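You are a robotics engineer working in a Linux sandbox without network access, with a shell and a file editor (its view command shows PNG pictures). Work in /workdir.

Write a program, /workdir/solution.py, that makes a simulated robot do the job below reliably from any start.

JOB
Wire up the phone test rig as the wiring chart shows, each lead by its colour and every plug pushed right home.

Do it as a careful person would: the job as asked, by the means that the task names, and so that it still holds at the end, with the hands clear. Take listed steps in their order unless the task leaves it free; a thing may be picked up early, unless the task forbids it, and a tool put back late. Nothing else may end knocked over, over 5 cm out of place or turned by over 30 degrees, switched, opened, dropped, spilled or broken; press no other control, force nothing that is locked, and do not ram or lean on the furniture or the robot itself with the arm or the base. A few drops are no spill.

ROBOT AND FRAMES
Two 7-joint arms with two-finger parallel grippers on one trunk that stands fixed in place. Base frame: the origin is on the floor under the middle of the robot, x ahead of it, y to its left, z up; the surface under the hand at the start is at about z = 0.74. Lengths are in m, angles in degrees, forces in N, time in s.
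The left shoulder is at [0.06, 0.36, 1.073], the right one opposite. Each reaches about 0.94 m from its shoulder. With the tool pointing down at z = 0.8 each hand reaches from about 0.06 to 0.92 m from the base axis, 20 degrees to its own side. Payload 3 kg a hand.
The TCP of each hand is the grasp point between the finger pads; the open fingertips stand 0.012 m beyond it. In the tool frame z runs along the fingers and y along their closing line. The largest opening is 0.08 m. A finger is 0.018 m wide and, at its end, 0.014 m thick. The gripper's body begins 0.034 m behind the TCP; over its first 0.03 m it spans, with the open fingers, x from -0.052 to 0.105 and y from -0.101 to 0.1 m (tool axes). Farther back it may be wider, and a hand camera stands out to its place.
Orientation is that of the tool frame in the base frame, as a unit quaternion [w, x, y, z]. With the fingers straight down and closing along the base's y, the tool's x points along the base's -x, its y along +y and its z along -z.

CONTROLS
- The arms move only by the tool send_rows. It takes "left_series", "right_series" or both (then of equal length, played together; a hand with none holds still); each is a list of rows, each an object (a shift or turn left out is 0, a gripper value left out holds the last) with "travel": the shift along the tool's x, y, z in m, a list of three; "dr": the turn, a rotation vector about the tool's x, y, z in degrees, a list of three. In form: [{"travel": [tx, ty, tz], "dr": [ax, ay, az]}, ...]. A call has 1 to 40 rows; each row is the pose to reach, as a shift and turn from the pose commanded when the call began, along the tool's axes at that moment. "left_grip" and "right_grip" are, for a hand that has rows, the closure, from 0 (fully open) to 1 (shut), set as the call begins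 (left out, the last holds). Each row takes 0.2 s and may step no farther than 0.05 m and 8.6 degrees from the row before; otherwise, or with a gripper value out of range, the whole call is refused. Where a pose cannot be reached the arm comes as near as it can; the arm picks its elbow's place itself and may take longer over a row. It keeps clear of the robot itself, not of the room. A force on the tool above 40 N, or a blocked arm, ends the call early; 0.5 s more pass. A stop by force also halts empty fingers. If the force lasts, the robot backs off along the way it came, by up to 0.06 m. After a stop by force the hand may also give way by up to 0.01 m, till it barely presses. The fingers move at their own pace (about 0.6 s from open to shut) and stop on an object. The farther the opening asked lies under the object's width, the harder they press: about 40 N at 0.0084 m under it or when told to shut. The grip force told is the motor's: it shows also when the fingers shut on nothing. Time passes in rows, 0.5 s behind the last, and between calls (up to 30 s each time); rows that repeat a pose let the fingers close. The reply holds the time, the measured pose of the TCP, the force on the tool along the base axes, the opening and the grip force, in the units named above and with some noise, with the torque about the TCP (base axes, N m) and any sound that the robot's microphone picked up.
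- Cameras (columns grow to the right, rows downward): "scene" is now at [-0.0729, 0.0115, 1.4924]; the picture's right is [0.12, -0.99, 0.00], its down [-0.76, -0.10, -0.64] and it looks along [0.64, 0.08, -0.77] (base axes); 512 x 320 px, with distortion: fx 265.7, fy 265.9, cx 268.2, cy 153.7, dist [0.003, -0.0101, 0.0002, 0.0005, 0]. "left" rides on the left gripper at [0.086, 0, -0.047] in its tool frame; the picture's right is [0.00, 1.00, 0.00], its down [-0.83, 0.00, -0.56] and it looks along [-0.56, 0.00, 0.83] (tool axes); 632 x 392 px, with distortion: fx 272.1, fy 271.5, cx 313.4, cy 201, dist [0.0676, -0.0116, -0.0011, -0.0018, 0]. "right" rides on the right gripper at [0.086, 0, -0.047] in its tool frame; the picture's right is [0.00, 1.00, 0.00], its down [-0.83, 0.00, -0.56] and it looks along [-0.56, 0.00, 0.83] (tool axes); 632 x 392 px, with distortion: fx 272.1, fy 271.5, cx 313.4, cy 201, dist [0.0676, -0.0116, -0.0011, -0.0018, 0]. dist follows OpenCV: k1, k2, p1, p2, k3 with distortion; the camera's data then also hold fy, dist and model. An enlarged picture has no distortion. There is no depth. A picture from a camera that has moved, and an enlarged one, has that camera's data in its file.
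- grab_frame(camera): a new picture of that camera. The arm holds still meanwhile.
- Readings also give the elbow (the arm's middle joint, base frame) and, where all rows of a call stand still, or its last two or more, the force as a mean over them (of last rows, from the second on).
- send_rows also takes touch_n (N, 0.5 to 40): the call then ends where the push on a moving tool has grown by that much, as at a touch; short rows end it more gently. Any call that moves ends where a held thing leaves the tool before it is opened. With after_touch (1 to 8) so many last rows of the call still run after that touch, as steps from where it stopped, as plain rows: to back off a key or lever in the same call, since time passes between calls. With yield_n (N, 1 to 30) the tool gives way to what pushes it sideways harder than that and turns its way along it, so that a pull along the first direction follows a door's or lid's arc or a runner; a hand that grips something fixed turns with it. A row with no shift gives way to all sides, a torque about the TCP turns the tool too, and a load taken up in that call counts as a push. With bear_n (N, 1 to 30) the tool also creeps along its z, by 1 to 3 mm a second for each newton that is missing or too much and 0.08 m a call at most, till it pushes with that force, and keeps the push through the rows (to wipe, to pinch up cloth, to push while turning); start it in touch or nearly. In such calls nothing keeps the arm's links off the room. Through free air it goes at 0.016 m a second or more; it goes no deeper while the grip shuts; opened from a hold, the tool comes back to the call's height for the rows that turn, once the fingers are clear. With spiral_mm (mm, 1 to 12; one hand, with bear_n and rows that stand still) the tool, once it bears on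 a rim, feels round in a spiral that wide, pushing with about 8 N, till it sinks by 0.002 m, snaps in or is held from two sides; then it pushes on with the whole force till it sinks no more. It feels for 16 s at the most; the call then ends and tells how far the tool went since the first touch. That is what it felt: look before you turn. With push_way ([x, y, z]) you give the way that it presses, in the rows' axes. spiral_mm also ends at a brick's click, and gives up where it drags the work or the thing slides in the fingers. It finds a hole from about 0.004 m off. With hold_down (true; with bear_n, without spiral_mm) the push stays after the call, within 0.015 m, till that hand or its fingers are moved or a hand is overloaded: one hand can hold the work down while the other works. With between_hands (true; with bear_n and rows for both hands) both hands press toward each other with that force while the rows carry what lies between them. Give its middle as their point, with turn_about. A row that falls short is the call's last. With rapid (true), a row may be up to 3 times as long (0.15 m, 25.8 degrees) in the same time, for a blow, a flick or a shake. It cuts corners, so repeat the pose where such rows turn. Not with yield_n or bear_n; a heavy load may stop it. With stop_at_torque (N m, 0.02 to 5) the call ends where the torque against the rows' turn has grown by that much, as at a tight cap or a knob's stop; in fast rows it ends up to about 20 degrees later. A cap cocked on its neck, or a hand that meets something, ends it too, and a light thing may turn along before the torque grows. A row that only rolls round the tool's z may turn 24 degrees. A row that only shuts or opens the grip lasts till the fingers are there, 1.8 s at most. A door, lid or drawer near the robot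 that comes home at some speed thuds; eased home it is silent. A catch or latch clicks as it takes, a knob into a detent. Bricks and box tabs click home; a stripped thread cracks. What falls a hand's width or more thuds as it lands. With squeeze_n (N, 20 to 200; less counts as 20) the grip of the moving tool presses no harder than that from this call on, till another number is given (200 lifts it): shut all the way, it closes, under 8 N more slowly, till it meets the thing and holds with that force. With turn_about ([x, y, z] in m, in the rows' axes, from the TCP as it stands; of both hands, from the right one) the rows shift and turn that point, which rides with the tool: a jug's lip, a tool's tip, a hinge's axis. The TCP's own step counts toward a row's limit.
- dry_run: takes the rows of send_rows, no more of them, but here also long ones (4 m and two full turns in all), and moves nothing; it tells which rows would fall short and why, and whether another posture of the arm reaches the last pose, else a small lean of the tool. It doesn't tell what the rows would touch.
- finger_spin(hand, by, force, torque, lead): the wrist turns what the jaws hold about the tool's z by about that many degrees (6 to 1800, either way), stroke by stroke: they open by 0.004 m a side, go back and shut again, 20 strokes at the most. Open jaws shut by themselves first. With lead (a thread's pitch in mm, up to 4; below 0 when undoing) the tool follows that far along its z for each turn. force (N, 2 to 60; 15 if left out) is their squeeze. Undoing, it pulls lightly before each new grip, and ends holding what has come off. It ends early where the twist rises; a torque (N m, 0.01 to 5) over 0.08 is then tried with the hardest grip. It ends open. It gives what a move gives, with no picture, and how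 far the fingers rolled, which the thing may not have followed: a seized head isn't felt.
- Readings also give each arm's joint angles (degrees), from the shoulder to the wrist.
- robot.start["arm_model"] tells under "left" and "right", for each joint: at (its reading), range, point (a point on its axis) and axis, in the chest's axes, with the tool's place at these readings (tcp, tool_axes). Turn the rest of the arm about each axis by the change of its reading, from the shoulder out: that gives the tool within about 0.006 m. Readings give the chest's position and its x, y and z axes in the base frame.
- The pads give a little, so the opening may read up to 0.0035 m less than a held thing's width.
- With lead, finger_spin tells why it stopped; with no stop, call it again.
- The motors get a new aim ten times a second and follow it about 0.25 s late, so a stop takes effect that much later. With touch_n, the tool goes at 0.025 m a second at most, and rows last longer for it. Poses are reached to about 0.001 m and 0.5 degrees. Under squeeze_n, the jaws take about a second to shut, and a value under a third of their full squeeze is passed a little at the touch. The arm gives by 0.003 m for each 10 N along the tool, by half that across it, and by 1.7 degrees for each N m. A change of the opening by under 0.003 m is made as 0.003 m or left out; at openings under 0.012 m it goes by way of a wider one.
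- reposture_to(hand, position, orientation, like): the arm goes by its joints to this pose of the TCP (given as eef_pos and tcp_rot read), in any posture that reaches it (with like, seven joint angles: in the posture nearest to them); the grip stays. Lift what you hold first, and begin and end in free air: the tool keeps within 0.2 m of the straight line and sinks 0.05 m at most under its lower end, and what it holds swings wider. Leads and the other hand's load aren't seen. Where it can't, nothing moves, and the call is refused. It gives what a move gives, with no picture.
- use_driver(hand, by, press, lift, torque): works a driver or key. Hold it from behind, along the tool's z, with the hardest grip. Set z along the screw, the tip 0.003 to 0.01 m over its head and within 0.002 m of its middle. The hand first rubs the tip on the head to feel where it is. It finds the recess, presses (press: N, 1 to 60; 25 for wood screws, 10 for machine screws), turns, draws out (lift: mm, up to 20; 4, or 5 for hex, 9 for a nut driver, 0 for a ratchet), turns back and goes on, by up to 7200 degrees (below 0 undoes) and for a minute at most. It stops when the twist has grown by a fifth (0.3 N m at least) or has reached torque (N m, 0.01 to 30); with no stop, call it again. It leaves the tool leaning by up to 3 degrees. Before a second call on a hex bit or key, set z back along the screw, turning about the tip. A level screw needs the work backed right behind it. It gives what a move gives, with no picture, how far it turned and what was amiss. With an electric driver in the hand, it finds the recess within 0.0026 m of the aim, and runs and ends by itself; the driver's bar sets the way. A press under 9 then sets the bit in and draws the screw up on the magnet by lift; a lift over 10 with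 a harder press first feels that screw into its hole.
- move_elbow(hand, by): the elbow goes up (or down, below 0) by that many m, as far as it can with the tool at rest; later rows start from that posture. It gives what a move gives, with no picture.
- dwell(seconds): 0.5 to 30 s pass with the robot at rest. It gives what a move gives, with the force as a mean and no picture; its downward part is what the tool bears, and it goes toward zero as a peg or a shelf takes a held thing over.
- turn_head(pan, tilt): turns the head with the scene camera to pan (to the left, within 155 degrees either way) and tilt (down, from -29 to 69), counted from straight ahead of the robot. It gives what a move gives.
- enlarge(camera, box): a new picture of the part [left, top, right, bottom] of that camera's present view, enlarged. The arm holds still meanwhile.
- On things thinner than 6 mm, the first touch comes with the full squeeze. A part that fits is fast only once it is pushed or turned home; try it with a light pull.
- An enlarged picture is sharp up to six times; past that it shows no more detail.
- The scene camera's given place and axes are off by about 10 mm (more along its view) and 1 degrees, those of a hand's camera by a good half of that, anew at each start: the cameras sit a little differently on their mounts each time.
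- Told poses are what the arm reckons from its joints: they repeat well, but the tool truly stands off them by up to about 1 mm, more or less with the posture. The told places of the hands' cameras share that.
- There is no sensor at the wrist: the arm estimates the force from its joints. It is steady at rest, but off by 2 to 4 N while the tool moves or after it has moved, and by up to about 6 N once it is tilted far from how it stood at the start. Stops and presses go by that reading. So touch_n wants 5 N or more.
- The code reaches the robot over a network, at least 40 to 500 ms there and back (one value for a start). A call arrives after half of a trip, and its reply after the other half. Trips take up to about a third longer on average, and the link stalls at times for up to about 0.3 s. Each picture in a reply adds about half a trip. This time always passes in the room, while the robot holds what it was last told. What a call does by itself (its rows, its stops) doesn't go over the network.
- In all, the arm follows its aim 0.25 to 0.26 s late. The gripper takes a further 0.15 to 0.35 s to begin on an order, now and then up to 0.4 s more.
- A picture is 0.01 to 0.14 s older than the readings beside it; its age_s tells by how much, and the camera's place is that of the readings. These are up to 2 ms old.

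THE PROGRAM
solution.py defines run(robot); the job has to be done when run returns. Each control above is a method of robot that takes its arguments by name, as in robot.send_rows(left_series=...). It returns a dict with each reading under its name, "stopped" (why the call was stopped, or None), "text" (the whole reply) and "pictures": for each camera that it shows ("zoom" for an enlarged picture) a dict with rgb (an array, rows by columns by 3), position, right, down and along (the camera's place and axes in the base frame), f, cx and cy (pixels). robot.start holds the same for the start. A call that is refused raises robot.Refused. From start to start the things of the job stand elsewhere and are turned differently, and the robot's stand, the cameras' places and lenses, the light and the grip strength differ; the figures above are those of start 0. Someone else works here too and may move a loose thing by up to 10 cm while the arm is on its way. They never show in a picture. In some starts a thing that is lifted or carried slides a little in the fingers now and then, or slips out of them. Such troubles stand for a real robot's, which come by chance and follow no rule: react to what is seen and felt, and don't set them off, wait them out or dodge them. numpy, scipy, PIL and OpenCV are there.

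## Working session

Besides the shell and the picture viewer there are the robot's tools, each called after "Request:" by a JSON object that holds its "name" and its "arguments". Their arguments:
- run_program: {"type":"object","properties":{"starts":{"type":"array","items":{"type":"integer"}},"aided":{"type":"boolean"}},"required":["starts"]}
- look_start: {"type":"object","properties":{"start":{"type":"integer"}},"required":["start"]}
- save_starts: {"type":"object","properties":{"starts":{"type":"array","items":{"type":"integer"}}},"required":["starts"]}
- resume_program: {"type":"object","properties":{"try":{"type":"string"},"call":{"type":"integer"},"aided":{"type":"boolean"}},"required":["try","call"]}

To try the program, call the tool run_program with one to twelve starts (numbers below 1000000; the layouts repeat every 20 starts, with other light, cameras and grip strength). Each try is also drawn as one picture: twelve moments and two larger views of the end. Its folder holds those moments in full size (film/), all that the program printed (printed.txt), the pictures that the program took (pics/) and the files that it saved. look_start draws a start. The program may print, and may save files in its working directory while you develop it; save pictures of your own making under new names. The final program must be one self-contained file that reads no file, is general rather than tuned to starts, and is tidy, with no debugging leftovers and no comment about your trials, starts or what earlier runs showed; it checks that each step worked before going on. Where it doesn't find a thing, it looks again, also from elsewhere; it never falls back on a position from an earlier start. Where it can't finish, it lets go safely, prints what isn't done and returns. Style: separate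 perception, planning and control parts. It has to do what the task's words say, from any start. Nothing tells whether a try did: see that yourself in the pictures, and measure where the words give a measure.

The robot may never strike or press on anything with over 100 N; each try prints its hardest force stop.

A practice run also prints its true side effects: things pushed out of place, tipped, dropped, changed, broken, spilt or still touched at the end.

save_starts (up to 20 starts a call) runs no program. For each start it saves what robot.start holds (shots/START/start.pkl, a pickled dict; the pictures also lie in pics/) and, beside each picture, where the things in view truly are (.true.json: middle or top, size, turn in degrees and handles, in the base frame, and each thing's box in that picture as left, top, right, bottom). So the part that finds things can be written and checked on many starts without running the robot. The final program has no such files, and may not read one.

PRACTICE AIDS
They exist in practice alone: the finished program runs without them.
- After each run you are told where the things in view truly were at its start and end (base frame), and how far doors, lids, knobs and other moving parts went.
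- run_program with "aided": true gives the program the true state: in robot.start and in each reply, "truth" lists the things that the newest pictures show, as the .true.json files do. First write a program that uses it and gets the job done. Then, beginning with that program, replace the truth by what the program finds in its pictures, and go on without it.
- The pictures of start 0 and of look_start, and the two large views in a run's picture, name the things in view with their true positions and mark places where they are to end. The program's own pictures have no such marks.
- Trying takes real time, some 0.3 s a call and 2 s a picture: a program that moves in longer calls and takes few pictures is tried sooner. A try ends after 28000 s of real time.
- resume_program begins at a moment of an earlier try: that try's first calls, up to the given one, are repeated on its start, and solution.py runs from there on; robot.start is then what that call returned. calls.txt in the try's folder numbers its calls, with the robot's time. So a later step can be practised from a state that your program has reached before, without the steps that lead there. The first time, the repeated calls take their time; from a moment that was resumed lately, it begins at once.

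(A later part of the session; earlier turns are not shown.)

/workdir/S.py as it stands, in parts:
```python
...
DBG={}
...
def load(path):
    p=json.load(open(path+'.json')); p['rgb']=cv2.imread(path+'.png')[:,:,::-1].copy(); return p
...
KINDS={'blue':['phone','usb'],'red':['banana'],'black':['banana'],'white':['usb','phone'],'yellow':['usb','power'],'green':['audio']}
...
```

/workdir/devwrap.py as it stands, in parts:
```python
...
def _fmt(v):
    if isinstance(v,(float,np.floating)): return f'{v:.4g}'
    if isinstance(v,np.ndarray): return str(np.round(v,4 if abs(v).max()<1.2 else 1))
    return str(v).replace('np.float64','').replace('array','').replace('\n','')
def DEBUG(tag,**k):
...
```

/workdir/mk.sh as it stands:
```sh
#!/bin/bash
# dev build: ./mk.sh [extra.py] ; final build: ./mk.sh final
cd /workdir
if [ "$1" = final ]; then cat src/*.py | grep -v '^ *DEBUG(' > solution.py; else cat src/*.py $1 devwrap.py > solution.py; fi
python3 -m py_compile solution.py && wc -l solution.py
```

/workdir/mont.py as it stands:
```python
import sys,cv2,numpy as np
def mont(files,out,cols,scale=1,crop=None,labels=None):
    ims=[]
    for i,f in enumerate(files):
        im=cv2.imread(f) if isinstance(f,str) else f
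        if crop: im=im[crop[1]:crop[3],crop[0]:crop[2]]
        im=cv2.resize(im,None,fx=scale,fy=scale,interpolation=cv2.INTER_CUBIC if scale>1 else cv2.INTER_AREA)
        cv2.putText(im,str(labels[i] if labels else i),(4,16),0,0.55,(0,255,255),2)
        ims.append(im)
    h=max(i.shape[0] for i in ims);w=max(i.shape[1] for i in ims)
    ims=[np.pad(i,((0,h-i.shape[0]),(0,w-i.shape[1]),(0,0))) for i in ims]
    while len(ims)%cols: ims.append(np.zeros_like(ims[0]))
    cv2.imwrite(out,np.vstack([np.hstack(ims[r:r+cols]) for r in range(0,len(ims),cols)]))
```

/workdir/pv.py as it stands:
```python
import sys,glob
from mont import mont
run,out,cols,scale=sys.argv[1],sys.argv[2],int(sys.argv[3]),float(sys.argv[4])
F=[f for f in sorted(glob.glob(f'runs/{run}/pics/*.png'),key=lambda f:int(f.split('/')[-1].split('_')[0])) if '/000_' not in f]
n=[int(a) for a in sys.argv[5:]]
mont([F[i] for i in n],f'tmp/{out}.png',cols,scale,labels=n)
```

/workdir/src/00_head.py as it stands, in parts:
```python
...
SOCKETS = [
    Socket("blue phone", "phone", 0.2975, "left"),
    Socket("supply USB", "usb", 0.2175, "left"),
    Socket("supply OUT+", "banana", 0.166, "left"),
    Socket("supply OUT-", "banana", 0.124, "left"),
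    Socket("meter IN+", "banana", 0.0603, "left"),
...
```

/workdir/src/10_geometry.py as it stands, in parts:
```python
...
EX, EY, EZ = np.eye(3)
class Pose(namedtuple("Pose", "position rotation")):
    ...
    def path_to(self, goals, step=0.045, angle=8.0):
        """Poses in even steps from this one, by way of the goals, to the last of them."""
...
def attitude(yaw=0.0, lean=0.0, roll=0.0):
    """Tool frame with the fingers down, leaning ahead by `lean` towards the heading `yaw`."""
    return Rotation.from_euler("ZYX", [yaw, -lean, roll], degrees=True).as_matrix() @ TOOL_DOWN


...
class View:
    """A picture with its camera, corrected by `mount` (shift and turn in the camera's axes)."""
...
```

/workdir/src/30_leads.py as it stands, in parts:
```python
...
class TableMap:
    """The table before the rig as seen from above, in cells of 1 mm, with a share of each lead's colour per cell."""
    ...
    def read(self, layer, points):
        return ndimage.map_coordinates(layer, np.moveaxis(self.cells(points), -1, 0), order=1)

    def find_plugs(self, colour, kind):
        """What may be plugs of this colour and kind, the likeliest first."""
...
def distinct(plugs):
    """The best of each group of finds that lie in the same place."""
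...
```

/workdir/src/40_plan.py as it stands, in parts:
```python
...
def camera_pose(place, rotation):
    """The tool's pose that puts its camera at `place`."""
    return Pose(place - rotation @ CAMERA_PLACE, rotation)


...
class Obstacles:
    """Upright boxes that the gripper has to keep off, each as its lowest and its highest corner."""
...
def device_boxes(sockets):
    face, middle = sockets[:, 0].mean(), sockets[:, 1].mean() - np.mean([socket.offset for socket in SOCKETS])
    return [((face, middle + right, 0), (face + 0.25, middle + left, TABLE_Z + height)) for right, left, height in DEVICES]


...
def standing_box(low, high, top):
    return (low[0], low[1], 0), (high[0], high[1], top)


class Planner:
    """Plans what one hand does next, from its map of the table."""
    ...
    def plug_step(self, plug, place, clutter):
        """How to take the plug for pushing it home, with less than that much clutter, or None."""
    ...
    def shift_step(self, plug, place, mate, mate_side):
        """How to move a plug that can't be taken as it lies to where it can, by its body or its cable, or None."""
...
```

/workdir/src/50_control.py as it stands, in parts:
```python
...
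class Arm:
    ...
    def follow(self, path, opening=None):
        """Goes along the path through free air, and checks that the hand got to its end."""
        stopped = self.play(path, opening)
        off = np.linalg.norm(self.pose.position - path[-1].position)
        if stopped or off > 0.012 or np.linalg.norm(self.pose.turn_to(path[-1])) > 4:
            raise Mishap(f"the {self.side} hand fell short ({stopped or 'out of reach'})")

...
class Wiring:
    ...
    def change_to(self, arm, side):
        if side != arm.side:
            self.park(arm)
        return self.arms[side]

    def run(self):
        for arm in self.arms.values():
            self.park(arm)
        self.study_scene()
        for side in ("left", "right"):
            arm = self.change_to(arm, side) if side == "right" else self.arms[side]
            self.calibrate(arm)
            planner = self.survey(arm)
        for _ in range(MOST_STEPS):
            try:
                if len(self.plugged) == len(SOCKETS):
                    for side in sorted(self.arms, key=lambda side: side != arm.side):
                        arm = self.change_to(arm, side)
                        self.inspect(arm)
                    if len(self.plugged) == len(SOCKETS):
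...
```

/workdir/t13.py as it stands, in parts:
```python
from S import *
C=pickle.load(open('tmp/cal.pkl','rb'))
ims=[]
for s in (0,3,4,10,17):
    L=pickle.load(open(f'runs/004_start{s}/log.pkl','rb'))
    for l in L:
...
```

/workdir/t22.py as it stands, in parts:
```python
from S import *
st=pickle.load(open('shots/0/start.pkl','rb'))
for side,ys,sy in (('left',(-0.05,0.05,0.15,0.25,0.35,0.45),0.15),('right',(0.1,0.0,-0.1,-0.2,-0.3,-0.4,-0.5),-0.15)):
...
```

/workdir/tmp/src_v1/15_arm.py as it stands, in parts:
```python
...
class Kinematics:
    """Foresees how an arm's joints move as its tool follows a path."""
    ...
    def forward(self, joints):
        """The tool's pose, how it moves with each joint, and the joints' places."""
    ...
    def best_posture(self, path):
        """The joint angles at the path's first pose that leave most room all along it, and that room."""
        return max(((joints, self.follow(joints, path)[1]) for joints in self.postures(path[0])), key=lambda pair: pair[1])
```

```bash
cd /workdir && python3 - <<'E'
s=open('src/50_control.py').read()
s=s.replace('''        for side in ("left", "right"):
            arm = self.change_to(arm, side) if side == "right" else self.arms[side]
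''','''        for side in ("right", "left"):
            arm = self.change_to(arm, side)
''')
open('src/50_control.py','w').write(s)
E
./mk.sh; cat > t11.py <<'E'
from S import *
st=pickle.load(open('shots/0/start.pkl','rb'))
C=pickle.load(open('tmp/cal.pkl','rb'))
for s in (0,3,4,10,17):
    L=pickle.load(open(f'runs/004_start{s}/log.pkl','rb'))
    for l in L:
        if l['tag']=='top':
            side=l['cam']; K=Kinematics(st,side)
            v=View(l['pic'],C[s,side][0]); S=C[s,side][1]; fx=S[5,0]
            t0=time.time(); M=TableMap(v,fx)
            sv=camera_pose(v.position,attitude(0,-25)); q,_=K.follow(K.rest,K.forward(K.rest)[0].path_to([sv]))
            ob=Obstacles(device_boxes(S)+[standing_box(a,b+0.1*EX,0.82) for a,b in M.bulky])
            PL=Planner(M,ob,ob,lambda g:K.best_posture(q,g),set())
            for c,ks in ({'blue':(0,1),'red':(2,4),'black':(3,5)} if side=='left' else {'white':(6,8),'yellow':(7,11),'green':(9,10)}).items():
                P=distinct(sum([M.find_plugs(c,k) for k in KINDS[c]],[]))[:2]; P.sort(key=lambda p:-p.front[1])
                o=[]
                for k,p,m in zip(ks,P,P[::-1]):
                    p=p._replace(kind=SOCKETS[k].kind); t1=time.time()
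                    g=PL.plug_step(p,S[k],20)
                    o.append(g and (k,int(g.grasp.lean),int(g.grasp.yaw-p.yaw),int(g.grasp.clutter),DBG['posture']['room']))
                    if not g:
                        r=PL.shift_step(p,S[k],m.front,1 if k==ks[1] else -1); o.append(('shift',k,np.round(p.front[:2]-[fx,S[0,1]],3),p.yaw,r and (np.round(r.grasp[1:],3),np.round(r.way[-1].position[:2]-[fx,S[0,1]],3)),round(time.time()-t1,1)))
                print(s,c,str(o).replace('np.float64','').replace('array',''))
            print('   t',round(time.time()-t0,1))
E
python3 t11.py
```

```text
1522 solution.py
0 blue [None, ('shift', 0, ([-0.012,  0.026]), -36.0, (([-10.   ,  12.   ,   0.133,   0.004,   0.019,   0.   ,  77.6  ]), ([-0.213,  0.071])), 0.2), (1, 24, 0, 0, 31)]
0 red [(2, 24, 0, 0, 35), (4, 16, 0, 0, 50)]
0 black [(3, 24, 0, 0, 34), (5, 16, 0, 0, 41)]
   t 1.5
0 white [(6, 16, 10, 2, 52), (8, 16, 0, 0, 47)]
0 yellow [(7, 16, 0, 2, 22), (11, 28, 0, 7, 14)]
0 green [(9, 16, 0, 0, 40), (10, 28, 0, 0, 31)]
   t 2.0
3 blue [(0, 16, -20, 0, 36), (1, 24, 0, 0, 23)]
3 red [(2, 28, 20, 0, 18), (4, 20, 0, 0, 34)]
3 black [(3, 24, 0, 0, 24), None, ('shift', 5, ([-0.094, -0.16 ]), -30.0, (([-24.   ,   0.   ,   0.103,   0.004,   0.013,   0.   ,  46.   ]), ([-0.198, -0.25 ])), 0.3)]
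   t 1.9
3 white [(6, 16, 0, 0, 30), (8, 28, 0, 0, 26)]
3 yellow [(7, 16, 0, 0, 20), (11, 28, 0, 0, 14)]
3 green [None, ('shift', 9, ([-0.096, -0.442]), 12.0, (([ 9.   ,  0.   ,  0.053,  0.004,  0.013,  1.   , 29.   ]), ([-0.103, -0.472])), 0.2), (10, 28, 0, 0, 21)]
   t 2.3
4 blue [(0, 24, 20, 0, 25), (1, 24, 0, 0, 31)]
4 red [(2, 24, 0, 0, 18), (4, 28, -20, 0, 24)]
4 black [(3, 24, 0, 0, 26), (5, 16, 0, 0, 29)]
   t 1.7
4 white [(6, 28, 20, 19, 34), (8, 20, -10, 1, 33)]
4 yellow [(7, 28, 0, 0, 21), None, ('shift', 11, ([-0.143, -0.507]), 24.0, (([22.5  ,  0.   ,  0.084,  0.004,  0.013,  0.   , 40.   ]), ([-0.24 , -0.522])), 0.4)]
4 green [(9, 24, 0, 0, 25), (10, 28, -20, 0, 26)]
   t 2.3
10 blue [(0, 16, 0, 0, 26), (1, 24, 0, 0, 21)]
10 red [(2, 24, 0, 0, 33), (4, 16, 0, 0, 36)]
10 black [(3, 24, 0, 0, 20), (5, 16, 0, 0, 40)]
   t 1.8
10 white [(6, 20, -10, 7, 7), None, ('shift', 8, ([-0.142, -0.331]), 6.0, (([11.25 ,  0.   ,  0.123,  0.004,  0.013,  0.   , 55.   ]), ([-0.264, -0.391])), 0.4)]
10 yellow [(7, 16, 0, 0, 28), (11, 28, 0, 0, 28)]
10 green [(9, 16, 0, 0, 26), (10, 28, 0, 0, 20)]
   t 2.3
17 blue [None, ('shift', 0, ([0.005, 0.07 ]), -12.0, (([-9.   ,  0.   ,  0.131,  0.004,  0.013,  0.   , 58.   ]), ([-0.211,  0.07 ])), 0.3), None, ('shift', 1, ([-0.008,  0.013]), -18.0, (([-6.   , 12.   ,  0.111,  0.004,  0.013,  0.   , 52.6  ]), ([-0.161, -0.017])), 0.2)]
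17 red [(2, 24, 0, 0, 26), (4, 16, 0, 0, 50)]
17 black [(3, 24, 0, 0, 25), (5, 16, 0, 0, 42)]
   t 1.6
17 white [(6, 16, 10, 0, 28), (8, 16, 0, 0, 23)]
17 yellow [None, ('shift', 7, ([-0.186, -0.538]), 12.0, (([ 7.5  ,  0.   ,  0.045,  0.004,  0.013,  0.   , 25.   ]), ([-0.229, -0.433])), 0.3), (11, 28, 0, 0, 18)]
17 green [(9, 16, 0, 0, 33), (10, 28, 0, 0, 30)]
   t 2.1
```

Request:
{"name": "run_program", "arguments": {"starts": [0,1,2,3,17], "aided": true}}

```text
start 0: the program ran to its end; ended at 1042 s after 818 calls; force stops 2, the hardest at 52 N; side effects: none; picture: runs/010_start0/film.png
truly, at the start (base frame, m): blue lead middle [0.577, 0.336, 0.742]; blue phone plug middle [0.681, 0.297, 0.744], turned -125.0 degrees; blue usb plug middle [0.649, 0.251, 0.744], turned -125.0 degrees; red lead middle [0.539, 0.069, 0.742]; red banana plug middle [0.653, 0.059, 0.745], turned -110.0 degrees; red banana plug middle [0.634, 0.006, 0.745], turned -108.0 degrees; black lead middle [0.521, 0.089, 0.745]; black banana plug middle [0.6, 0.174, 0.745], turned -54.0 degrees; black banana plug middle [0.628, 0.127, 0.746], turned -54.0 degrees; white lead middle [0.538, -0.062, 0.742]; white usb plug middle [0.648, -0.044, 0.744], turned -96.0 degrees; white phone plug middle [0.642, -0.1, 0.744], turned -96.0 degrees; yellow lead middle [0.405, -0.211, 0.742]; yellow usb plug middle [0.517, -0.206, 0.744], turned -102.0 degrees; yellow power plug middle [0.506, -0.261, 0.745], turned -102.0 degrees; green lead middle [0.522, -0.215, 0.743]
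truly, at the end (base frame, m): blue lead middle [0.585, 0.223, 0.758]; blue phone plug middle [0.691, 0.261, 0.776], turned -90.0 degrees; blue usb plug middle [0.691, 0.18, 0.776], turned -90.0 degrees; red lead middle [0.585, 0.075, 0.758]; red banana plug middle [0.693, 0.128, 0.776], turned -90.0 degrees; red banana plug middle [0.693, 0.022, 0.776], turned -90.0 degrees; black lead middle [0.584, 0.036, 0.758]; black banana plug middle [0.693, 0.086, 0.775], turned -90.0 degrees; black banana plug middle [0.693, -0.016, 0.776], turned -90.0 degrees; white lead middle [0.544, -0.173, 0.749]; white usb plug middle [0.549, -0.048, 0.744], turned -43.0 degrees; white phone plug middle [0.69, -0.187, 0.775], turned -89.0 degrees; yellow lead middle [0.568, -0.178, 0.753]; yellow usb plug middle [0.64, -0.169, 0.745], turned -111.0 degrees; yellow power plug middle [0.656, -0.293, 0.746], turned -101.0 degrees; green lead middle [0.552, -0.384, 0.753]
Going on from a new look: the red plug didn't go into the meter IN+ socket.
Going on from a new look: the green plug didn't go into the red phone jack socket.
Going on from a new look: the green plug didn't go into the red phone jack socket.
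Going on from a new look: the black plug didn't go into the meter IN- socket.
Going on from a new look: the red plug didn't go into the meter IN+ socket.
Going on from a new look: the white plug didn't go into the red phone socket.
Going on from a new look: the white plug didn't go into the meter USB A socket.
Going on from a new look: the black plug didn't go into the meter IN- socket.
Going on from a new look: the white plug didn't go into the meter USB A socket.
Going on from a new look: the yellow plug didn't go into the meter USB B socket.
Going on from a new look: the right hand fell short (stopped in row 11 (right hand): the force on the tool passed its limit at 52 N (the readings are from after the stop); the commanded pose is now the measured one).
Going on from a new look: the right hand fell short (out of reach).
Going on from a new look: the green plug is no longer where it was.
Going on from a new look: the red plug didn't go into the meter IN+ socket.
Going on from a new look: the red plug didn't go into the meter IN+ socket.
Going on from a new look: the white plug didn't go into the meter USB A socket.
Going on from a new look: the yellow plug didn't go into the meter USB B socket.
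Going on from a new look: the black plug didn't go into the supply OUT- socket.
Not plugged in: meter USB A, meter USB B, red phone jack.

start 1: the program ran to its end; ended at 1062 s after 789 calls; force stops 2, the hardest at 59 N; side effects: none; picture: runs/010_start1/film.png
truly, at the start (base frame, m): blue lead middle [0.532, 0.383, 0.742]; blue phone plug middle [0.637, 0.42, 0.744], turned -85.0 degrees; blue usb plug middle [0.641, 0.364, 0.744], turned -85.0 degrees; red lead middle [0.532, 0.165, 0.742]; red banana plug middle [0.643, 0.138, 0.745], turned -118.0 degrees; red banana plug middle [0.617, 0.088, 0.745], turned -118.0 degrees; black lead middle [0.505, 0.28, 0.742]; black banana plug middle [0.616, 0.252, 0.745], turned -119.0 degrees; black banana plug middle [0.59, 0.203, 0.745], turned -119.0 degrees; white lead middle [0.54, -0.012, 0.742]; white usb plug middle [0.64, 0.037, 0.744], turned -79.0 degrees; white phone plug middle [0.65, -0.018, 0.744], turned -79.0 degrees; yellow lead middle [0.489, -0.142, 0.743]; yellow usb plug middle [0.594, -0.173, 0.745], turned -120.0 degrees; yellow power plug middle [0.571, -0.222, 0.745], turned -121.0 degrees; green lead middle [0.545, -0.115, 0.743]
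truly, at the end (base frame, m): blue lead middle [0.585, 0.319, 0.759]; blue phone plug middle [0.691, 0.361, 0.776], turned -90.0 degrees; blue usb plug middle [0.691, 0.28, 0.776], turned -90.0 degrees; red lead middle [0.585, 0.17, 0.757]; red banana plug middle [0.693, 0.228, 0.775], turned -90.0 degrees; red banana plug middle [0.693, 0.122, 0.776], turned -90.0 degrees; black lead middle [0.589, 0.151, 0.757]; black banana plug middle [0.693, 0.186, 0.776], turned -90.0 degrees; black banana plug middle [0.693, 0.084, 0.776], turned -90.0 degrees; white lead middle [0.578, -0.02, 0.759]; white usb plug middle [0.691, 0.042, 0.776], turned -90.0 degrees; white phone plug middle [0.648, -0.104, 0.748], turned -64.0 degrees; yellow lead middle [0.604, -0.117, 0.757]; yellow usb plug middle [0.69, 0.001, 0.776], turned -86.0 degrees; yellow power plug middle [0.691, -0.221, 0.775], turned -90.0 degrees; green lead middle [0.6, -0.115, 0.763]
Going on from a new look: the yellow plug didn't go into the speaker DC socket.
Going on from a new look: the right hand fell short (stopped in row 7 (right hand): the force on the tool passed its limit at 47 N (the readings are from after the stop); the commanded pose is now the measured one).
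Going on from a new look: the yellow plug didn't go into the speaker DC socket.
Going on from a new look: the red plug didn't go into the supply OUT+ socket.
Going on from a new look: the yellow plug didn't go into the speaker DC socket.
Going on from a new look: the yellow plug didn't go into the speaker DC socket.
Going on from a new look: the yellow plug is no longer where it was.
Going on from a new look: the yellow plug didn't go into the speaker DC socket.
Going on from a new look: the fingers didn't close on the yellow lead alone.
Going on from a new look: the yellow plug didn't go into the speaker DC socket.
Going on from a new look: the fingers didn't close on the yellow lead alone.
Going on from a new look: the yellow plug didn't go into the meter USB B socket.
Going on from a new look: the yellow plug didn't go into the meter USB B socket.
Going on from a new look: the yellow plug didn't go into the meter USB B socket.
Going on from a new look: the right hand fell short (out of reach).
Going on from a new look: the right hand fell short (stopped in row 3 (right hand): the force on the tool passed its limit at 59 N (the readings are from after the stop); the commanded pose is now the measured one).
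Going on from a new look: the white plug is no longer where it was.
Going on from a new look: the white plug is no longer where it was.
Going on from a new look: the white plug is no longer where it was.
Going on from a new look: the white plug is no longer where it was.
Going on from a new look: the white plug is no longer where it was.
Going on from a new look: the white plug is no longer where it was.
Going on from a new look: the white plug is no longer where it was.
Going on from a new look: the white plug is no longer where it was.
Going on from a new look: the white plug is no longer where it was.
Going on from a new look: the white plug is no longer where it was.
Not plugged in: red phone.

start 2: the program ran to its end; ended at 424 s after 344 calls; force stops 0; side effects: none; picture: runs/010_start2/film.png
truly, at the start (base frame, m): blue lead middle [0.362, 0.335, 0.742]; blue phone plug middle [0.468, 0.371, 0.744], turned -86.0 degrees; blue usb plug middle [0.472, 0.315, 0.744], turned -86.0 degrees; red lead middle [0.377, 0.201, 0.744]; red banana plug middle [0.487, 0.174, 0.745], turned -117.0 degrees; red banana plug middle [0.462, 0.125, 0.745], turned -118.0 degrees; black lead middle [0.463, 0.247, 0.743]; black banana plug middle [0.573, 0.284, 0.745], turned -86.0 degrees; black banana plug middle [0.576, 0.229, 0.745], turned -87.0 degrees; white lead middle [0.429, 0.098, 0.742]; white usb plug middle [0.539, 0.078, 0.744], turned -115.0 degrees; white phone plug middle [0.514, 0.027, 0.744], turned -115.0 degrees; yellow lead middle [0.461, -0.288, 0.742]; yellow usb plug middle [0.545, -0.214, 0.744], turned -63.0 degrees; yellow power plug middle [0.571, -0.263, 0.745], turned -63.0 degrees; green lead middle [0.414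, -0.092, 0.742]
truly, at the end (base frame, m): blue lead middle [0.485, 0.323, 0.759]; blue phone plug middle [0.591, 0.361, 0.776], turned -90.0 degrees; blue usb plug middle [0.591, 0.28, 0.776], turned -90.0 degrees; red lead middle [0.486, 0.164, 0.758]; red banana plug middle [0.593, 0.228, 0.776], turned -90.0 degrees; red banana plug middle [0.593, 0.122, 0.776], turned -90.0 degrees; black lead middle [0.485, 0.145, 0.76]; black banana plug middle [0.593, 0.186, 0.775], turned -90.0 degrees; black banana plug middle [0.593, 0.084, 0.776], turned -90.0 degrees; white lead middle [0.488, -0.023, 0.759]; white usb plug middle [0.591, 0.042, 0.776], turned -90.0 degrees; white phone plug middle [0.591, -0.087, 0.776], turned -91.0 degrees; yellow lead middle [0.498, -0.111, 0.758]; yellow usb plug middle [0.59, 0.001, 0.776], turned -86.0 degrees; yellow power plug middle [0.591, -0.221, 0.775], turned -90.0 degrees; green lead middle [0.486, -0.142, 0.755]
All twelve plugs are home.

start 3: the program ran to its end; ended at 454 s after 323 calls; force stops 0; side effects: none; picture: runs/010_start3/film.png
truly, at the start (base frame, m): blue lead middle [0.448, 0.308, 0.742]; blue phone plug middle [0.556, 0.28, 0.744], turned -119.0 degrees; blue usb plug middle [0.529, 0.231, 0.744], turned -119.0 degrees; red lead middle [0.462, 0.082, 0.742]; red banana plug middle [0.578, 0.074, 0.745], turned -112.0 degrees; red banana plug middle [0.556, 0.022, 0.745], turned -112.0 degrees; black lead middle [0.415, 0.184, 0.742]; black banana plug middle [0.526, 0.156, 0.745], turned -118.0 degrees; black banana plug middle [0.5, 0.107, 0.745], turned -118.0 degrees; white lead middle [0.446, -0.195, 0.742]; white usb plug middle [0.523, -0.118, 0.744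], turned -64.0 degrees; white phone plug middle [0.555, -0.165, 0.744], turned -60.0 degrees; yellow lead middle [0.36, -0.321, 0.742]; yellow usb plug middle [0.471, -0.307, 0.744], turned -97.0 degrees; yellow power plug middle [0.464, -0.362, 0.745], turned -97.0 degrees; green lead middle [0.385, -0.226, 0.743]
truly, at the end (base frame, m): blue lead middle [0.485, 0.218, 0.759]; blue phone plug middle [0.591, 0.261, 0.776], turned -90.0 degrees; blue usb plug middle [0.591, 0.18, 0.776], turned -90.0 degrees; red lead middle [0.484, 0.068, 0.758]; red banana plug middle [0.592, 0.128, 0.776], turned -90.0 degrees; red banana plug middle [0.593, 0.022, 0.776], turned -90.0 degrees; black lead middle [0.483, 0.033, 0.759]; black banana plug middle [0.592, 0.086, 0.776], turned -90.0 degrees; black banana plug middle [0.592, -0.016, 0.776], turned -90.0 degrees; white lead middle [0.488, -0.123, 0.758]; white usb plug middle [0.591, -0.058, 0.776], turned -90.0 degrees; white phone plug middle [0.591, -0.187, 0.776], turned -91.0 degrees; yellow lead middle [0.497, -0.211, 0.761]; yellow usb plug middle [0.59, -0.099, 0.776], turned -86.0 degrees; yellow power plug middle [0.591, -0.321, 0.775], turned -91.0 degrees; green lead middle [0.485, -0.252, 0.758]
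All twelve plugs are home.

start 17: the program ran to its end; ended at 460 s after 366 calls; force stops 0; side effects: none; picture: runs/010_start17/film.png
truly, at the start (base frame, m): blue lead middle [0.535, 0.28, 0.742]; blue phone plug middle [0.646, 0.284, 0.744], turned -103.0 degrees; blue usb plug middle [0.634, 0.229, 0.744], turned -103.0 degrees; red lead middle [0.435, -0.016, 0.742]; red banana plug middle [0.541, 0.028, 0.745], turned -82.0 degrees; red banana plug middle [0.549, -0.028, 0.745], turned -82.0 degrees; black lead middle [0.439, 0.083, 0.742]; black banana plug middle [0.539, 0.14, 0.745], turned -74.0 degrees; black banana plug middle [0.554, 0.086, 0.745], turned -74.0 degrees; white lead middle [0.377, -0.104, 0.742]; white usb plug middle [0.486, -0.082, 0.744], turned -93.0 degrees; white phone plug middle [0.482, -0.138, 0.744], turned -93.0 degrees; yellow lead middle [0.352, -0.377, 0.742]; yellow usb plug middle [0.454, -0.331, 0.744], turned -80.0 degrees; green lead middle [0.487, -0.295, 0.742]; green audio plug middle [0.597, -0.28, 0.745], turned -90.0 degrees
truly, at the end (base frame, m): blue lead middle [0.534, 0.169, 0.759]; blue phone plug middle [0.641, 0.211, 0.776], turned -90.0 degrees; blue usb plug middle [0.64, 0.13, 0.775], turned -91.0 degrees; red lead middle [0.534, 0.025, 0.758]; red banana plug middle [0.643, 0.078, 0.776], turned -90.0 degrees; red banana plug middle [0.643, -0.028, 0.776], turned -90.0 degrees; black lead middle [0.534, -0.016, 0.758]; black banana plug middle [0.643, 0.036, 0.776], turned -90.0 degrees; black banana plug middle [0.642, -0.066, 0.776], turned -90.0 degrees; white lead middle [0.537, -0.173, 0.759]; white usb plug middle [0.641, -0.108, 0.776], turned -90.0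 degrees; white phone plug middle [0.641, -0.237, 0.776], turned -91.0 degrees; yellow lead middle [0.55, -0.259, 0.759]; yellow usb plug middle [0.641, -0.148, 0.776], turned -90.0 degrees; yellow power plug middle [0.641, -0.371, 0.775], turned -91.0 degrees; green lead middle [0.537, -0.277, 0.757]
Going on from a new look: the black plug didn't go into the supply OUT- socket.
All twelve plugs are home.
```

```bash
cd /workdir && cat > lg.sh <<'E'
#!/bin/bash
# lg.sh RUN FROM TO : compact log between robot times
awk -v a=${2:-0} -v b=${3:-99999} '{t=$1+0} t>=a && t<=b' runs/$1/out.txt | grep -v -E ' (costs|posture|plug|survey|  >>) ' | sed 's/np.float64//g; s/heard=None//; s/  */ /g; s/\[ /[/g' | cut -c1-${4:-150}
E
chmod +x lg.sh; ./lg.sh 010_start0 0 260 | grep -v ' push .*push=[0-9]\.'
```

```text
4s c4 p1 chart least=0.5613 margin=0.3632
22s c16 p6 cal mount=[-0.0031 0.0009 -0.0137 -0.0062 0.0028 0.003 ] n=32 med=0.1776 worst=0.6633 ends=[0.7055 0.2585 0.7753 0.7056 -0.0167 0.7762 0.70
53s c37 p18 cal mount=[-0.0035 -0.0009 0.0024 0.0003 0.0045 -0.0109] n=31 med=0.1136 worst=0.2801 ends=[0.703 0.2603 0.7754 0.7047 -0.0152 0.7757 0.70
62s c45 p25 STEP k=4 shift=None grasp=((-17.446), (28.0), (0.023), (0.011), (0.02), (0.0), (8.4))
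68s c47 p26 hover d=[-2.4 -0.2 0. ] yaw=0.04615 q=0.8396
72s c49 p26 gripped gap=0.0093 force=[0.5 -1. 2.7] err=[0.5888 -0.0014 0.1857]
74s c52 p27 hold shift=[-0.39 0.25 -0.5917] q=0.8009 up=-0.6387 pitch=0.5 edge=0.9694
74s c52 p27 socket score=0.6014 shift=[0. -0.1447 -0.8677]
74s c52 p27 tilt tilt=None lean=27.5
84s c65 p34 STEP k=1 shift=None grasp=((-34.957), (24.0), (0.021), (0.016), (0.025), (0.0), (7.2))
92s c68 p35 hover d=[-0.0185 -0.6462 0. ] yaw=0.3231 q=0.7891
96s c70 p35 gripped gap=0.015 force=[0.2 -1.4 2.6] err=[0.9503 -0.7549 -0.2923]
99s c73 p36 hold shift=[2.1 0.3 -0.9] q=0.7906 up=-0.4675 pitch=0 edge=0.9802
99s c73 p36 socket score=0.7302 shift=[0. 0.5378 -0.0191]
99s c73 p36 tilt tilt=2 lean=24
104s c76 p36 push lead=-1.2 at=[-5. -0.6 -1.1] tip=4.23 push=10.7 f=[-10.2 0.6 4.9] 
106s c77 p36 push lead=2.3 at=[-1.8 -0.5 -1. ] tip=7.43 push=11.1 f=[-10.6 0.6 3. ] 
107s c78 p36 push lead=5.8 at=[0.0302 -0.6395 -0.7667] tip=9.23 push=16.4 f=[-15.9 1.7 6.4] heard=snap
122s c97 p49 STEP k=9 shift=None grasp=((3.332), (28.0), (0.023), (0.011), (0.02), (0.0), (8.4))
129s c100 p50 hover d=[-1.0154 0.9969 0. ] yaw=-0.02769 q=0.8807
133s c102 p50 gripped gap=0.0095 force=[1. 1.8 -1.3] err=[0. 1.3 0.2]
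135s c105 p51 hold shift=[-1.6 -0.7 0.4] q=0.829 up=0.1322 pitch=0.25 edge=0.9548
135s c105 p51 socket score=0.8137 shift=[0. 0.0373 -0.4827]
135s c105 p51 tilt tilt=None lean=27.75
146s c118 p58 STEP k=9 shift=None grasp=((1.957), (28.0), (0.023), (0.011), (0.02), (0.0), (8.4))
151s c120 p59 hover d=[-0.32 -0.1231 0. ] yaw=0.2585 q=0.8653
156s c122 p59 gripped gap=0.0095 force=[2.9 -0.2 -0.8] err=[0.8 -1.2 0.1]
158s c125 p60 hold shift=[-3. -0.3 0.8] q=0.8208 up=0.3303 pitch=0.5 edge=0.9934
158s c125 p60 socket score=0.8757 shift=[0. 0.4458 -0.2668]
158s c125 p60 tilt tilt=None lean=27.5
177s c146 p73 STEP k=5 shift=None grasp=((37.329), (28.0), (0.023), (0.011), (0.02), (0.0), (8.4))
182s c148 p74 hover d=[-1.6 -1.3 0. ] yaw=0.2862 q=0.6442
186s c150 p74 gripped gap=0.0099 force=[0. -0.4 3.1] err=[-0.2704 0.8005 0.0857]
189s c153 p75 hold shift=[2.9 0.8 -1.4] q=0.705 up=-1.022 pitch=-0.25 edge=0.9427
189s c153 p75 socket score=0.6234 shift=[0. -0.1008 -1.1102]
189s c153 p75 tilt tilt=None lean=28.25
200s c165 p81 STEP k=4 shift=None grasp=((-10.329), (28.0), (0.023), (0.011), (0.02), (0.0), (8.4))
206s c167 p82 hover d=[-2.8 -0.9 0. ] yaw=0.2585 q=0.818
210s c169 p82 gripped gap=0.0095 force=[-0.7 -1.4 2.6] err=[0.0355 -0.2836 -0.5143]
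212s c172 p83 hold shift=[0.32 0.1883 -1.1167] q=0.8078 up=-1.08 pitch=0 edge=0.9591
212s c172 p83 socket score=0.6175 shift=[0. -0.2184 -0.9992]
212s c172 p83 tilt tilt=None lean=28
230s c193 p96 STEP k=8 shift=None grasp=((-5.622), (28.0), (0.023), (0.013), (0.022), (0.0), (8.4))
239s c196 p97 hover d=[2.2 0.9 0. ] yaw=0.3323 q=0.6272
244s c198 p97 gripped gap=0.012 force=[2.9 0.4 1.2] err=[-0.233 -0.5138 0.7857]
246s c201 p98 hold shift=[4.5 0.3 -0.1] q=0.5087 up=-0.1333 pitch=3 edge=0.9926
246s c201 p98 socket score=0.8185 shift=[0. 1.2 0.5]
246s c201 p98 tilt tilt=None lean=25
256s c214 p105 STEP k=6 shift=[0.5647 -0.0423 0.7537] grasp=((13.659), (0.0), (0.061), (0.004), (0.013), (0.0), (31.0))
```

```bash
cd /workdir && for s in 0 1 2 3 17; do echo $s; grep survey runs/010_start$s/out.txt | sed 's/.*side=//; s/loose.*bulky//' | cut -c1-170| sort | uniq -c | sort -rn | head -4; done; grep -n survey runs/010_start0/out.txt | head -3 | cut -c1-250
```

```text
0
     25 right =[]
      1 left =[([-0.082,  0.386,  0.449]), ([-0.03 , -0.085,  0.002])]
      1 left =[([-0.082,  0.385,  0.45 ]), ([-0.032, -0.091,  0.009])]
      1 left =[([-0.082,  0.385,  0.45 ]), ([-0.031, -0.108,  0.017])]
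1
     36 right =[]
      6 left =[([-0.08 ,  0.484,  0.548])]
      2 left =[([-0.08 ,  0.483,  0.547])]
      1 left =[([-0.081,  0.485,  0.549])]
2
      9 right =[]
      4 left =[([-0.077,  0.485,  0.546])]
      3 left =[([-0.077,  0.485,  0.545])]
      1 left =[([-0.077,  0.485,  0.547])]
3
      8 right =[]
      3 left =[([-0.08 ,  0.385,  0.446])]
      3 left =[([-0.08 ,  0.385,  0.445])]
      1 left =[([-0.08 ,  0.384,  0.447])]
17
      8 right =[]
      6 left =[([-0.08 ,  0.335,  0.397])]
      2 left =[([-0.08 ,  0.334,  0.397])]
      1 left =[([-0.08 ,  0.335,  0.396])]
10:31s c24 p13 survey side=right loose=[6, 7, 8, 9, 10, 11] awkward={11} bulky=[]
19:62s c45 p25 survey side=left loose=[0, 1, 2, 3, 4, 5, 6, 7, 8, 9, 10, 11] awkward={0, 11} bulky=[([-0.081,  0.385,  0.449]), ([-0.04 , -0.131,  0.01 ])]
35:84s c65 p34 survey side=left loose=[0, 1, 2, 3, 4, 5, 6, 7, 8, 9, 10, 11] awkward={0, 11} bulky=[([-0.082,  0.385,  0.449]), ([-0.04 , -0.115,  0.016])]
```

```bash
cd /workdir && python3 pv.py 010_start0 a 2 1.0 19 7 && ./lg.sh 010_start1 0 420 | grep -v ' push .*push=[0-9]\.' | grep -v -E 'hover|socket sc' | tail -62
```

```text
187s c134 p52 gripped gap=0.0094 force=[-1.9 0.8 5.1] err=[-0.0475 0.4469 -0.2923]
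190s c137 p53 hold shift=[-1.5 -0.5 -0.2] q=0.6649 up=-0.4388 pitch=-0.25 edge=0.9219
190s c137 p53 tilt tilt=3 lean=24.25
198s c142 p53 push lead=8.674e-16 at=[-4.8 -0.3 -0.8] tip=10.25 push=13.9 f=[-17.7 -3.4 3.5] 
199s c143 p53 push lead=3.5 at=[-1.7 -0.6 -0.4] tip=13.35 push=15.4 f=[-19.2 -0.7 5.9] 
200s c144 p53 push lead=7 at=[0.4464 -0.4756 -0.3012] tip=15.45 push=21.2 f=[-25. 0. 6.5] heard=snap
214s c159 p62 STEP k=6 shift=None grasp=((10.975), (16.0), (0.018), (0.016), (0.025), (0.0), (4.8))
225s c163 p63 gripped gap=0.015 force=[0.6 0.1 2.7] err=[-0.5345 -0.5887 0.4531]
227s c166 p64 hold shift=[-0.34 -0.33 -0.4792] q=0.7414 up=-0.6109 pitch=0 edge=0.9994
227s c166 p64 tilt tilt=0 lean=16
232s c169 p64 push lead=-1.2 at=[-4.7 0.3 -0. ] tip=4.521 push=11.3 f=[-9.8 -2.5 4.7] 
234s c170 p64 push lead=2.3 at=[-2.7 0.2 0.1] tip=6.521 push=15.6 f=[-14.1 -4. 4.9] 
235s c171 p64 push lead=5.8 at=[0.4208 0.4325 0.1737] tip=9.621 push=16.8 f=[-15.3 -3.3 4.9] heard=snap
242s c181 p70 STEP k=11 shift=None grasp=((-31.625), (28.0), (0.023), (0.011), (0.02), (0.0), (8.4))
253s c186 p71 gripped gap=0.0092 force=[0.8 0.8 0.9] err=[-0.0401 0.3285 0.0857]
256s c189 p72 hold shift=[0.38 -0.1867 -0.3333] q=0.656 up=-0.2802 pitch=0 edge=0.9989
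256s c189 p72 tilt tilt=5 lean=28
262s c192 p72 push lead=-1.5 at=[-5.3 0.2 -2.3] tip=4.224 push=10.6 f=[-9. -2. -0.1] 
263s c193 p72 push lead=2 at=[-4.5 0.2 -2.4] tip=5.024 push=18.8 f=[-17.2 -0.9 2.5] 
264s c194 p72 push lead=5.5 at=[-3.9 0. -2.4] tip=5.624 push=23.7 f=[-22.1 -1.5 3.4] 
265s c195 p72 push lead=8.933 at=[-2.3 0.2 -2.6] tip=7.224 push=28.3 f=[-26.7 -0.7 3.2] 
266s c196 p72 push lead=10.83 at=[0. 0. -2.6] tip=9.524 push=27.3 f=[-25.7 -1.5 2.7] 
267s c197 p72 push lead=13.07 at=[3.1 0.1 -2.1] tip=12.62 push=28.5 f=[-26.9 -3.3 4.9] 
268s c198 p72 push lead=14.9 at=[4. 0. -2.] tip=13.52 push=28.3 f=[-26.7 -1.8 4.2] 
272s c201 p73 hold shift=[-8.1 -0.4 -0.9] q=0.7584 up=-0.8833 pitch=1.25 edge=0.9985
272s c201 p73 tilt tilt=None lean=26.75
282s c213 p79 STEP k=8 shift=None grasp=((9.258), (16.0), (0.018), (0.013), (0.022), (0.0), (4.8))
292s c217 p80 gripped gap=0.012 force=[0.7 0.3 1.8] err=[0.3453 -0.2755 1.1531]
295s c220 p81 hold shift=[-0.615 -0.1667 0.4333] q=0.6261 up=0.1906 pitch=0.5 edge=0.9991
295s c220 p81 tilt tilt=0 lean=15.5
298s c222 p81 push lead=-2.2 at=[-4.5 0.7 0.7] tip=2.155 push=9 f=[-7.4 1.2 3.6] 
299s c223 p81 push lead=1.3 at=[-3.7 0.6 0.7] tip=2.955 push=15.9 f=[-14.3 -0.6 5.7] 
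301s c224 p81 push lead=4.8 at=[-0.0453 0.4169 0.5939] tip=6.655 push=15.1 f=[-13.5 -2.7 5.2] heard=snap
308s c233 p86 STEP k=10 shift=None grasp=((15.886), (28.0), (0.023), (0.011), (0.02), (0.0), (8.4))
320s c238 p87 gripped gap=0.0095 force=[1. 0.1 2.6] err=[0.762 0.8439 -0.2143]
323s c241 p88 hold shift=[-0.33 -0.39 -0.0333] q=0.8132 up=-0.07878 pitch=0 edge=0.9974
323s c241 p88 tilt tilt=6 lean=28
330s c245 p88 push lead=-2.5 at=[-6.5 -0. -1.7] tip=7.539 push=12.1 f=[-11.7 -2.9 1.7] 
331s c246 p88 push lead=1 at=[-4.9 0.3 -1.2] tip=9.139 push=16.8 f=[-16.4 -2.9 2.6] 
332s c247 p88 push lead=4.5 at=[-3.2 0.5 -0.6] tip=10.84 push=23.8 f=[-23.4 -4.3 6.4] 
333s c248 p88 push lead=7.9 at=[1.2 0.2 -0.6] tip=15.24 push=17.6 f=[-17.2 -2.8 4.7] heard=snap
341s c256 p92 STEP k=7 shift=None grasp=((-6.526), (16.0), (0.018), (0.016), (0.025), (0.0), (4.8))
349s c260 p93 gripped gap=0.015 force=[0.7 0.1 0.8] err=[-0.0157 0.4844 -0.1469]
353s c262 p93 MISHAP what=the right hand fell short (stopped in row 7 (right hand): the force on the tool passed its limit at 47 N (the readings are f
360s c269 p97 STEP k=9 shift=None grasp=((-11.868), (24.0), (0.021), (0.011), (0.023), (0.0), (15.2))
368s c273 p98 gripped gap=0.0098 force=[1. -0.8 2.2] err=[-0.4217 0.4219 -0.2923]
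371s c276 p99 hold shift=[0.645 -0.3833 0.1792] q=0.7442 up=0.3129 pitch=-0.75 edge=0.7311
371s c276 p99 tilt tilt=0 lean=24.75
377s c280 p99 push lead=-2.5 at=[-5.8 0.4 0.1] tip=8.207 push=10.1 f=[-9.3 -1.9 3.2] 
378s c281 p99 push lead=1 at=[-4.4 0.6 0.2] tip=9.607 push=15.6 f=[-14.8 -2.4 3.8] 
380s c282 p99 push lead=4.5 at=[-0.8929 0.5935 0.147 ] tip=13.11 push=15.3 f=[-14.5 -2.7 3.4] heard=snap
386s c289 p102 STEP k=11 shift=None grasp=((-60.988), (28.0), (0.023), (0.011), (0.02), (0.0), (10.798))
399s c294 p103 gripped gap=0.0091 force=[0.2 0.6 0.8] err=[-0.004 0.2981 0.5857]
403s c297 p104 hold shift=[0.38 -0.4 -0.1375] q=0.6357 up=-0.08337 pitch=0.25 edge=0.9871
403s c297 p104 tilt tilt=5 lean=27.75
408s c300 p104 push lead=-1.5 at=[-5.5 0.1 -2.3] tip=3.959 push=10.3 f=[-8.3 0.3 -2.5] 
409s c301 p104 push lead=2 at=[-4.4 0. -2.3] tip=5.059 push=19.2 f=[-17.2 -0.8 1.8] 
410s c302 p104 push lead=5.5 at=[-3.9 0.2 -2.4] tip=5.559 push=25.2 f=[-23.2 -0.4 3.4] 
412s c303 p104 push lead=8.433 at=[-2.7 0.2 -2.9] tip=6.759 push=30.9 f=[-28.9 -1.5 4.6] 
412s c304 p104 push lead=9.467 at=[-2.1 -0.1 -2.7] tip=7.359 push=31.3 f=[-29.3 -0.7 4. ] 
416s c307 p105 hold shift=[-1.3 0. -0.7] q=0.7937 up=-0.848 pitch=0.25 edge=0.9939
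416s c307 p105 tilt tilt=4 lean=27.5
```

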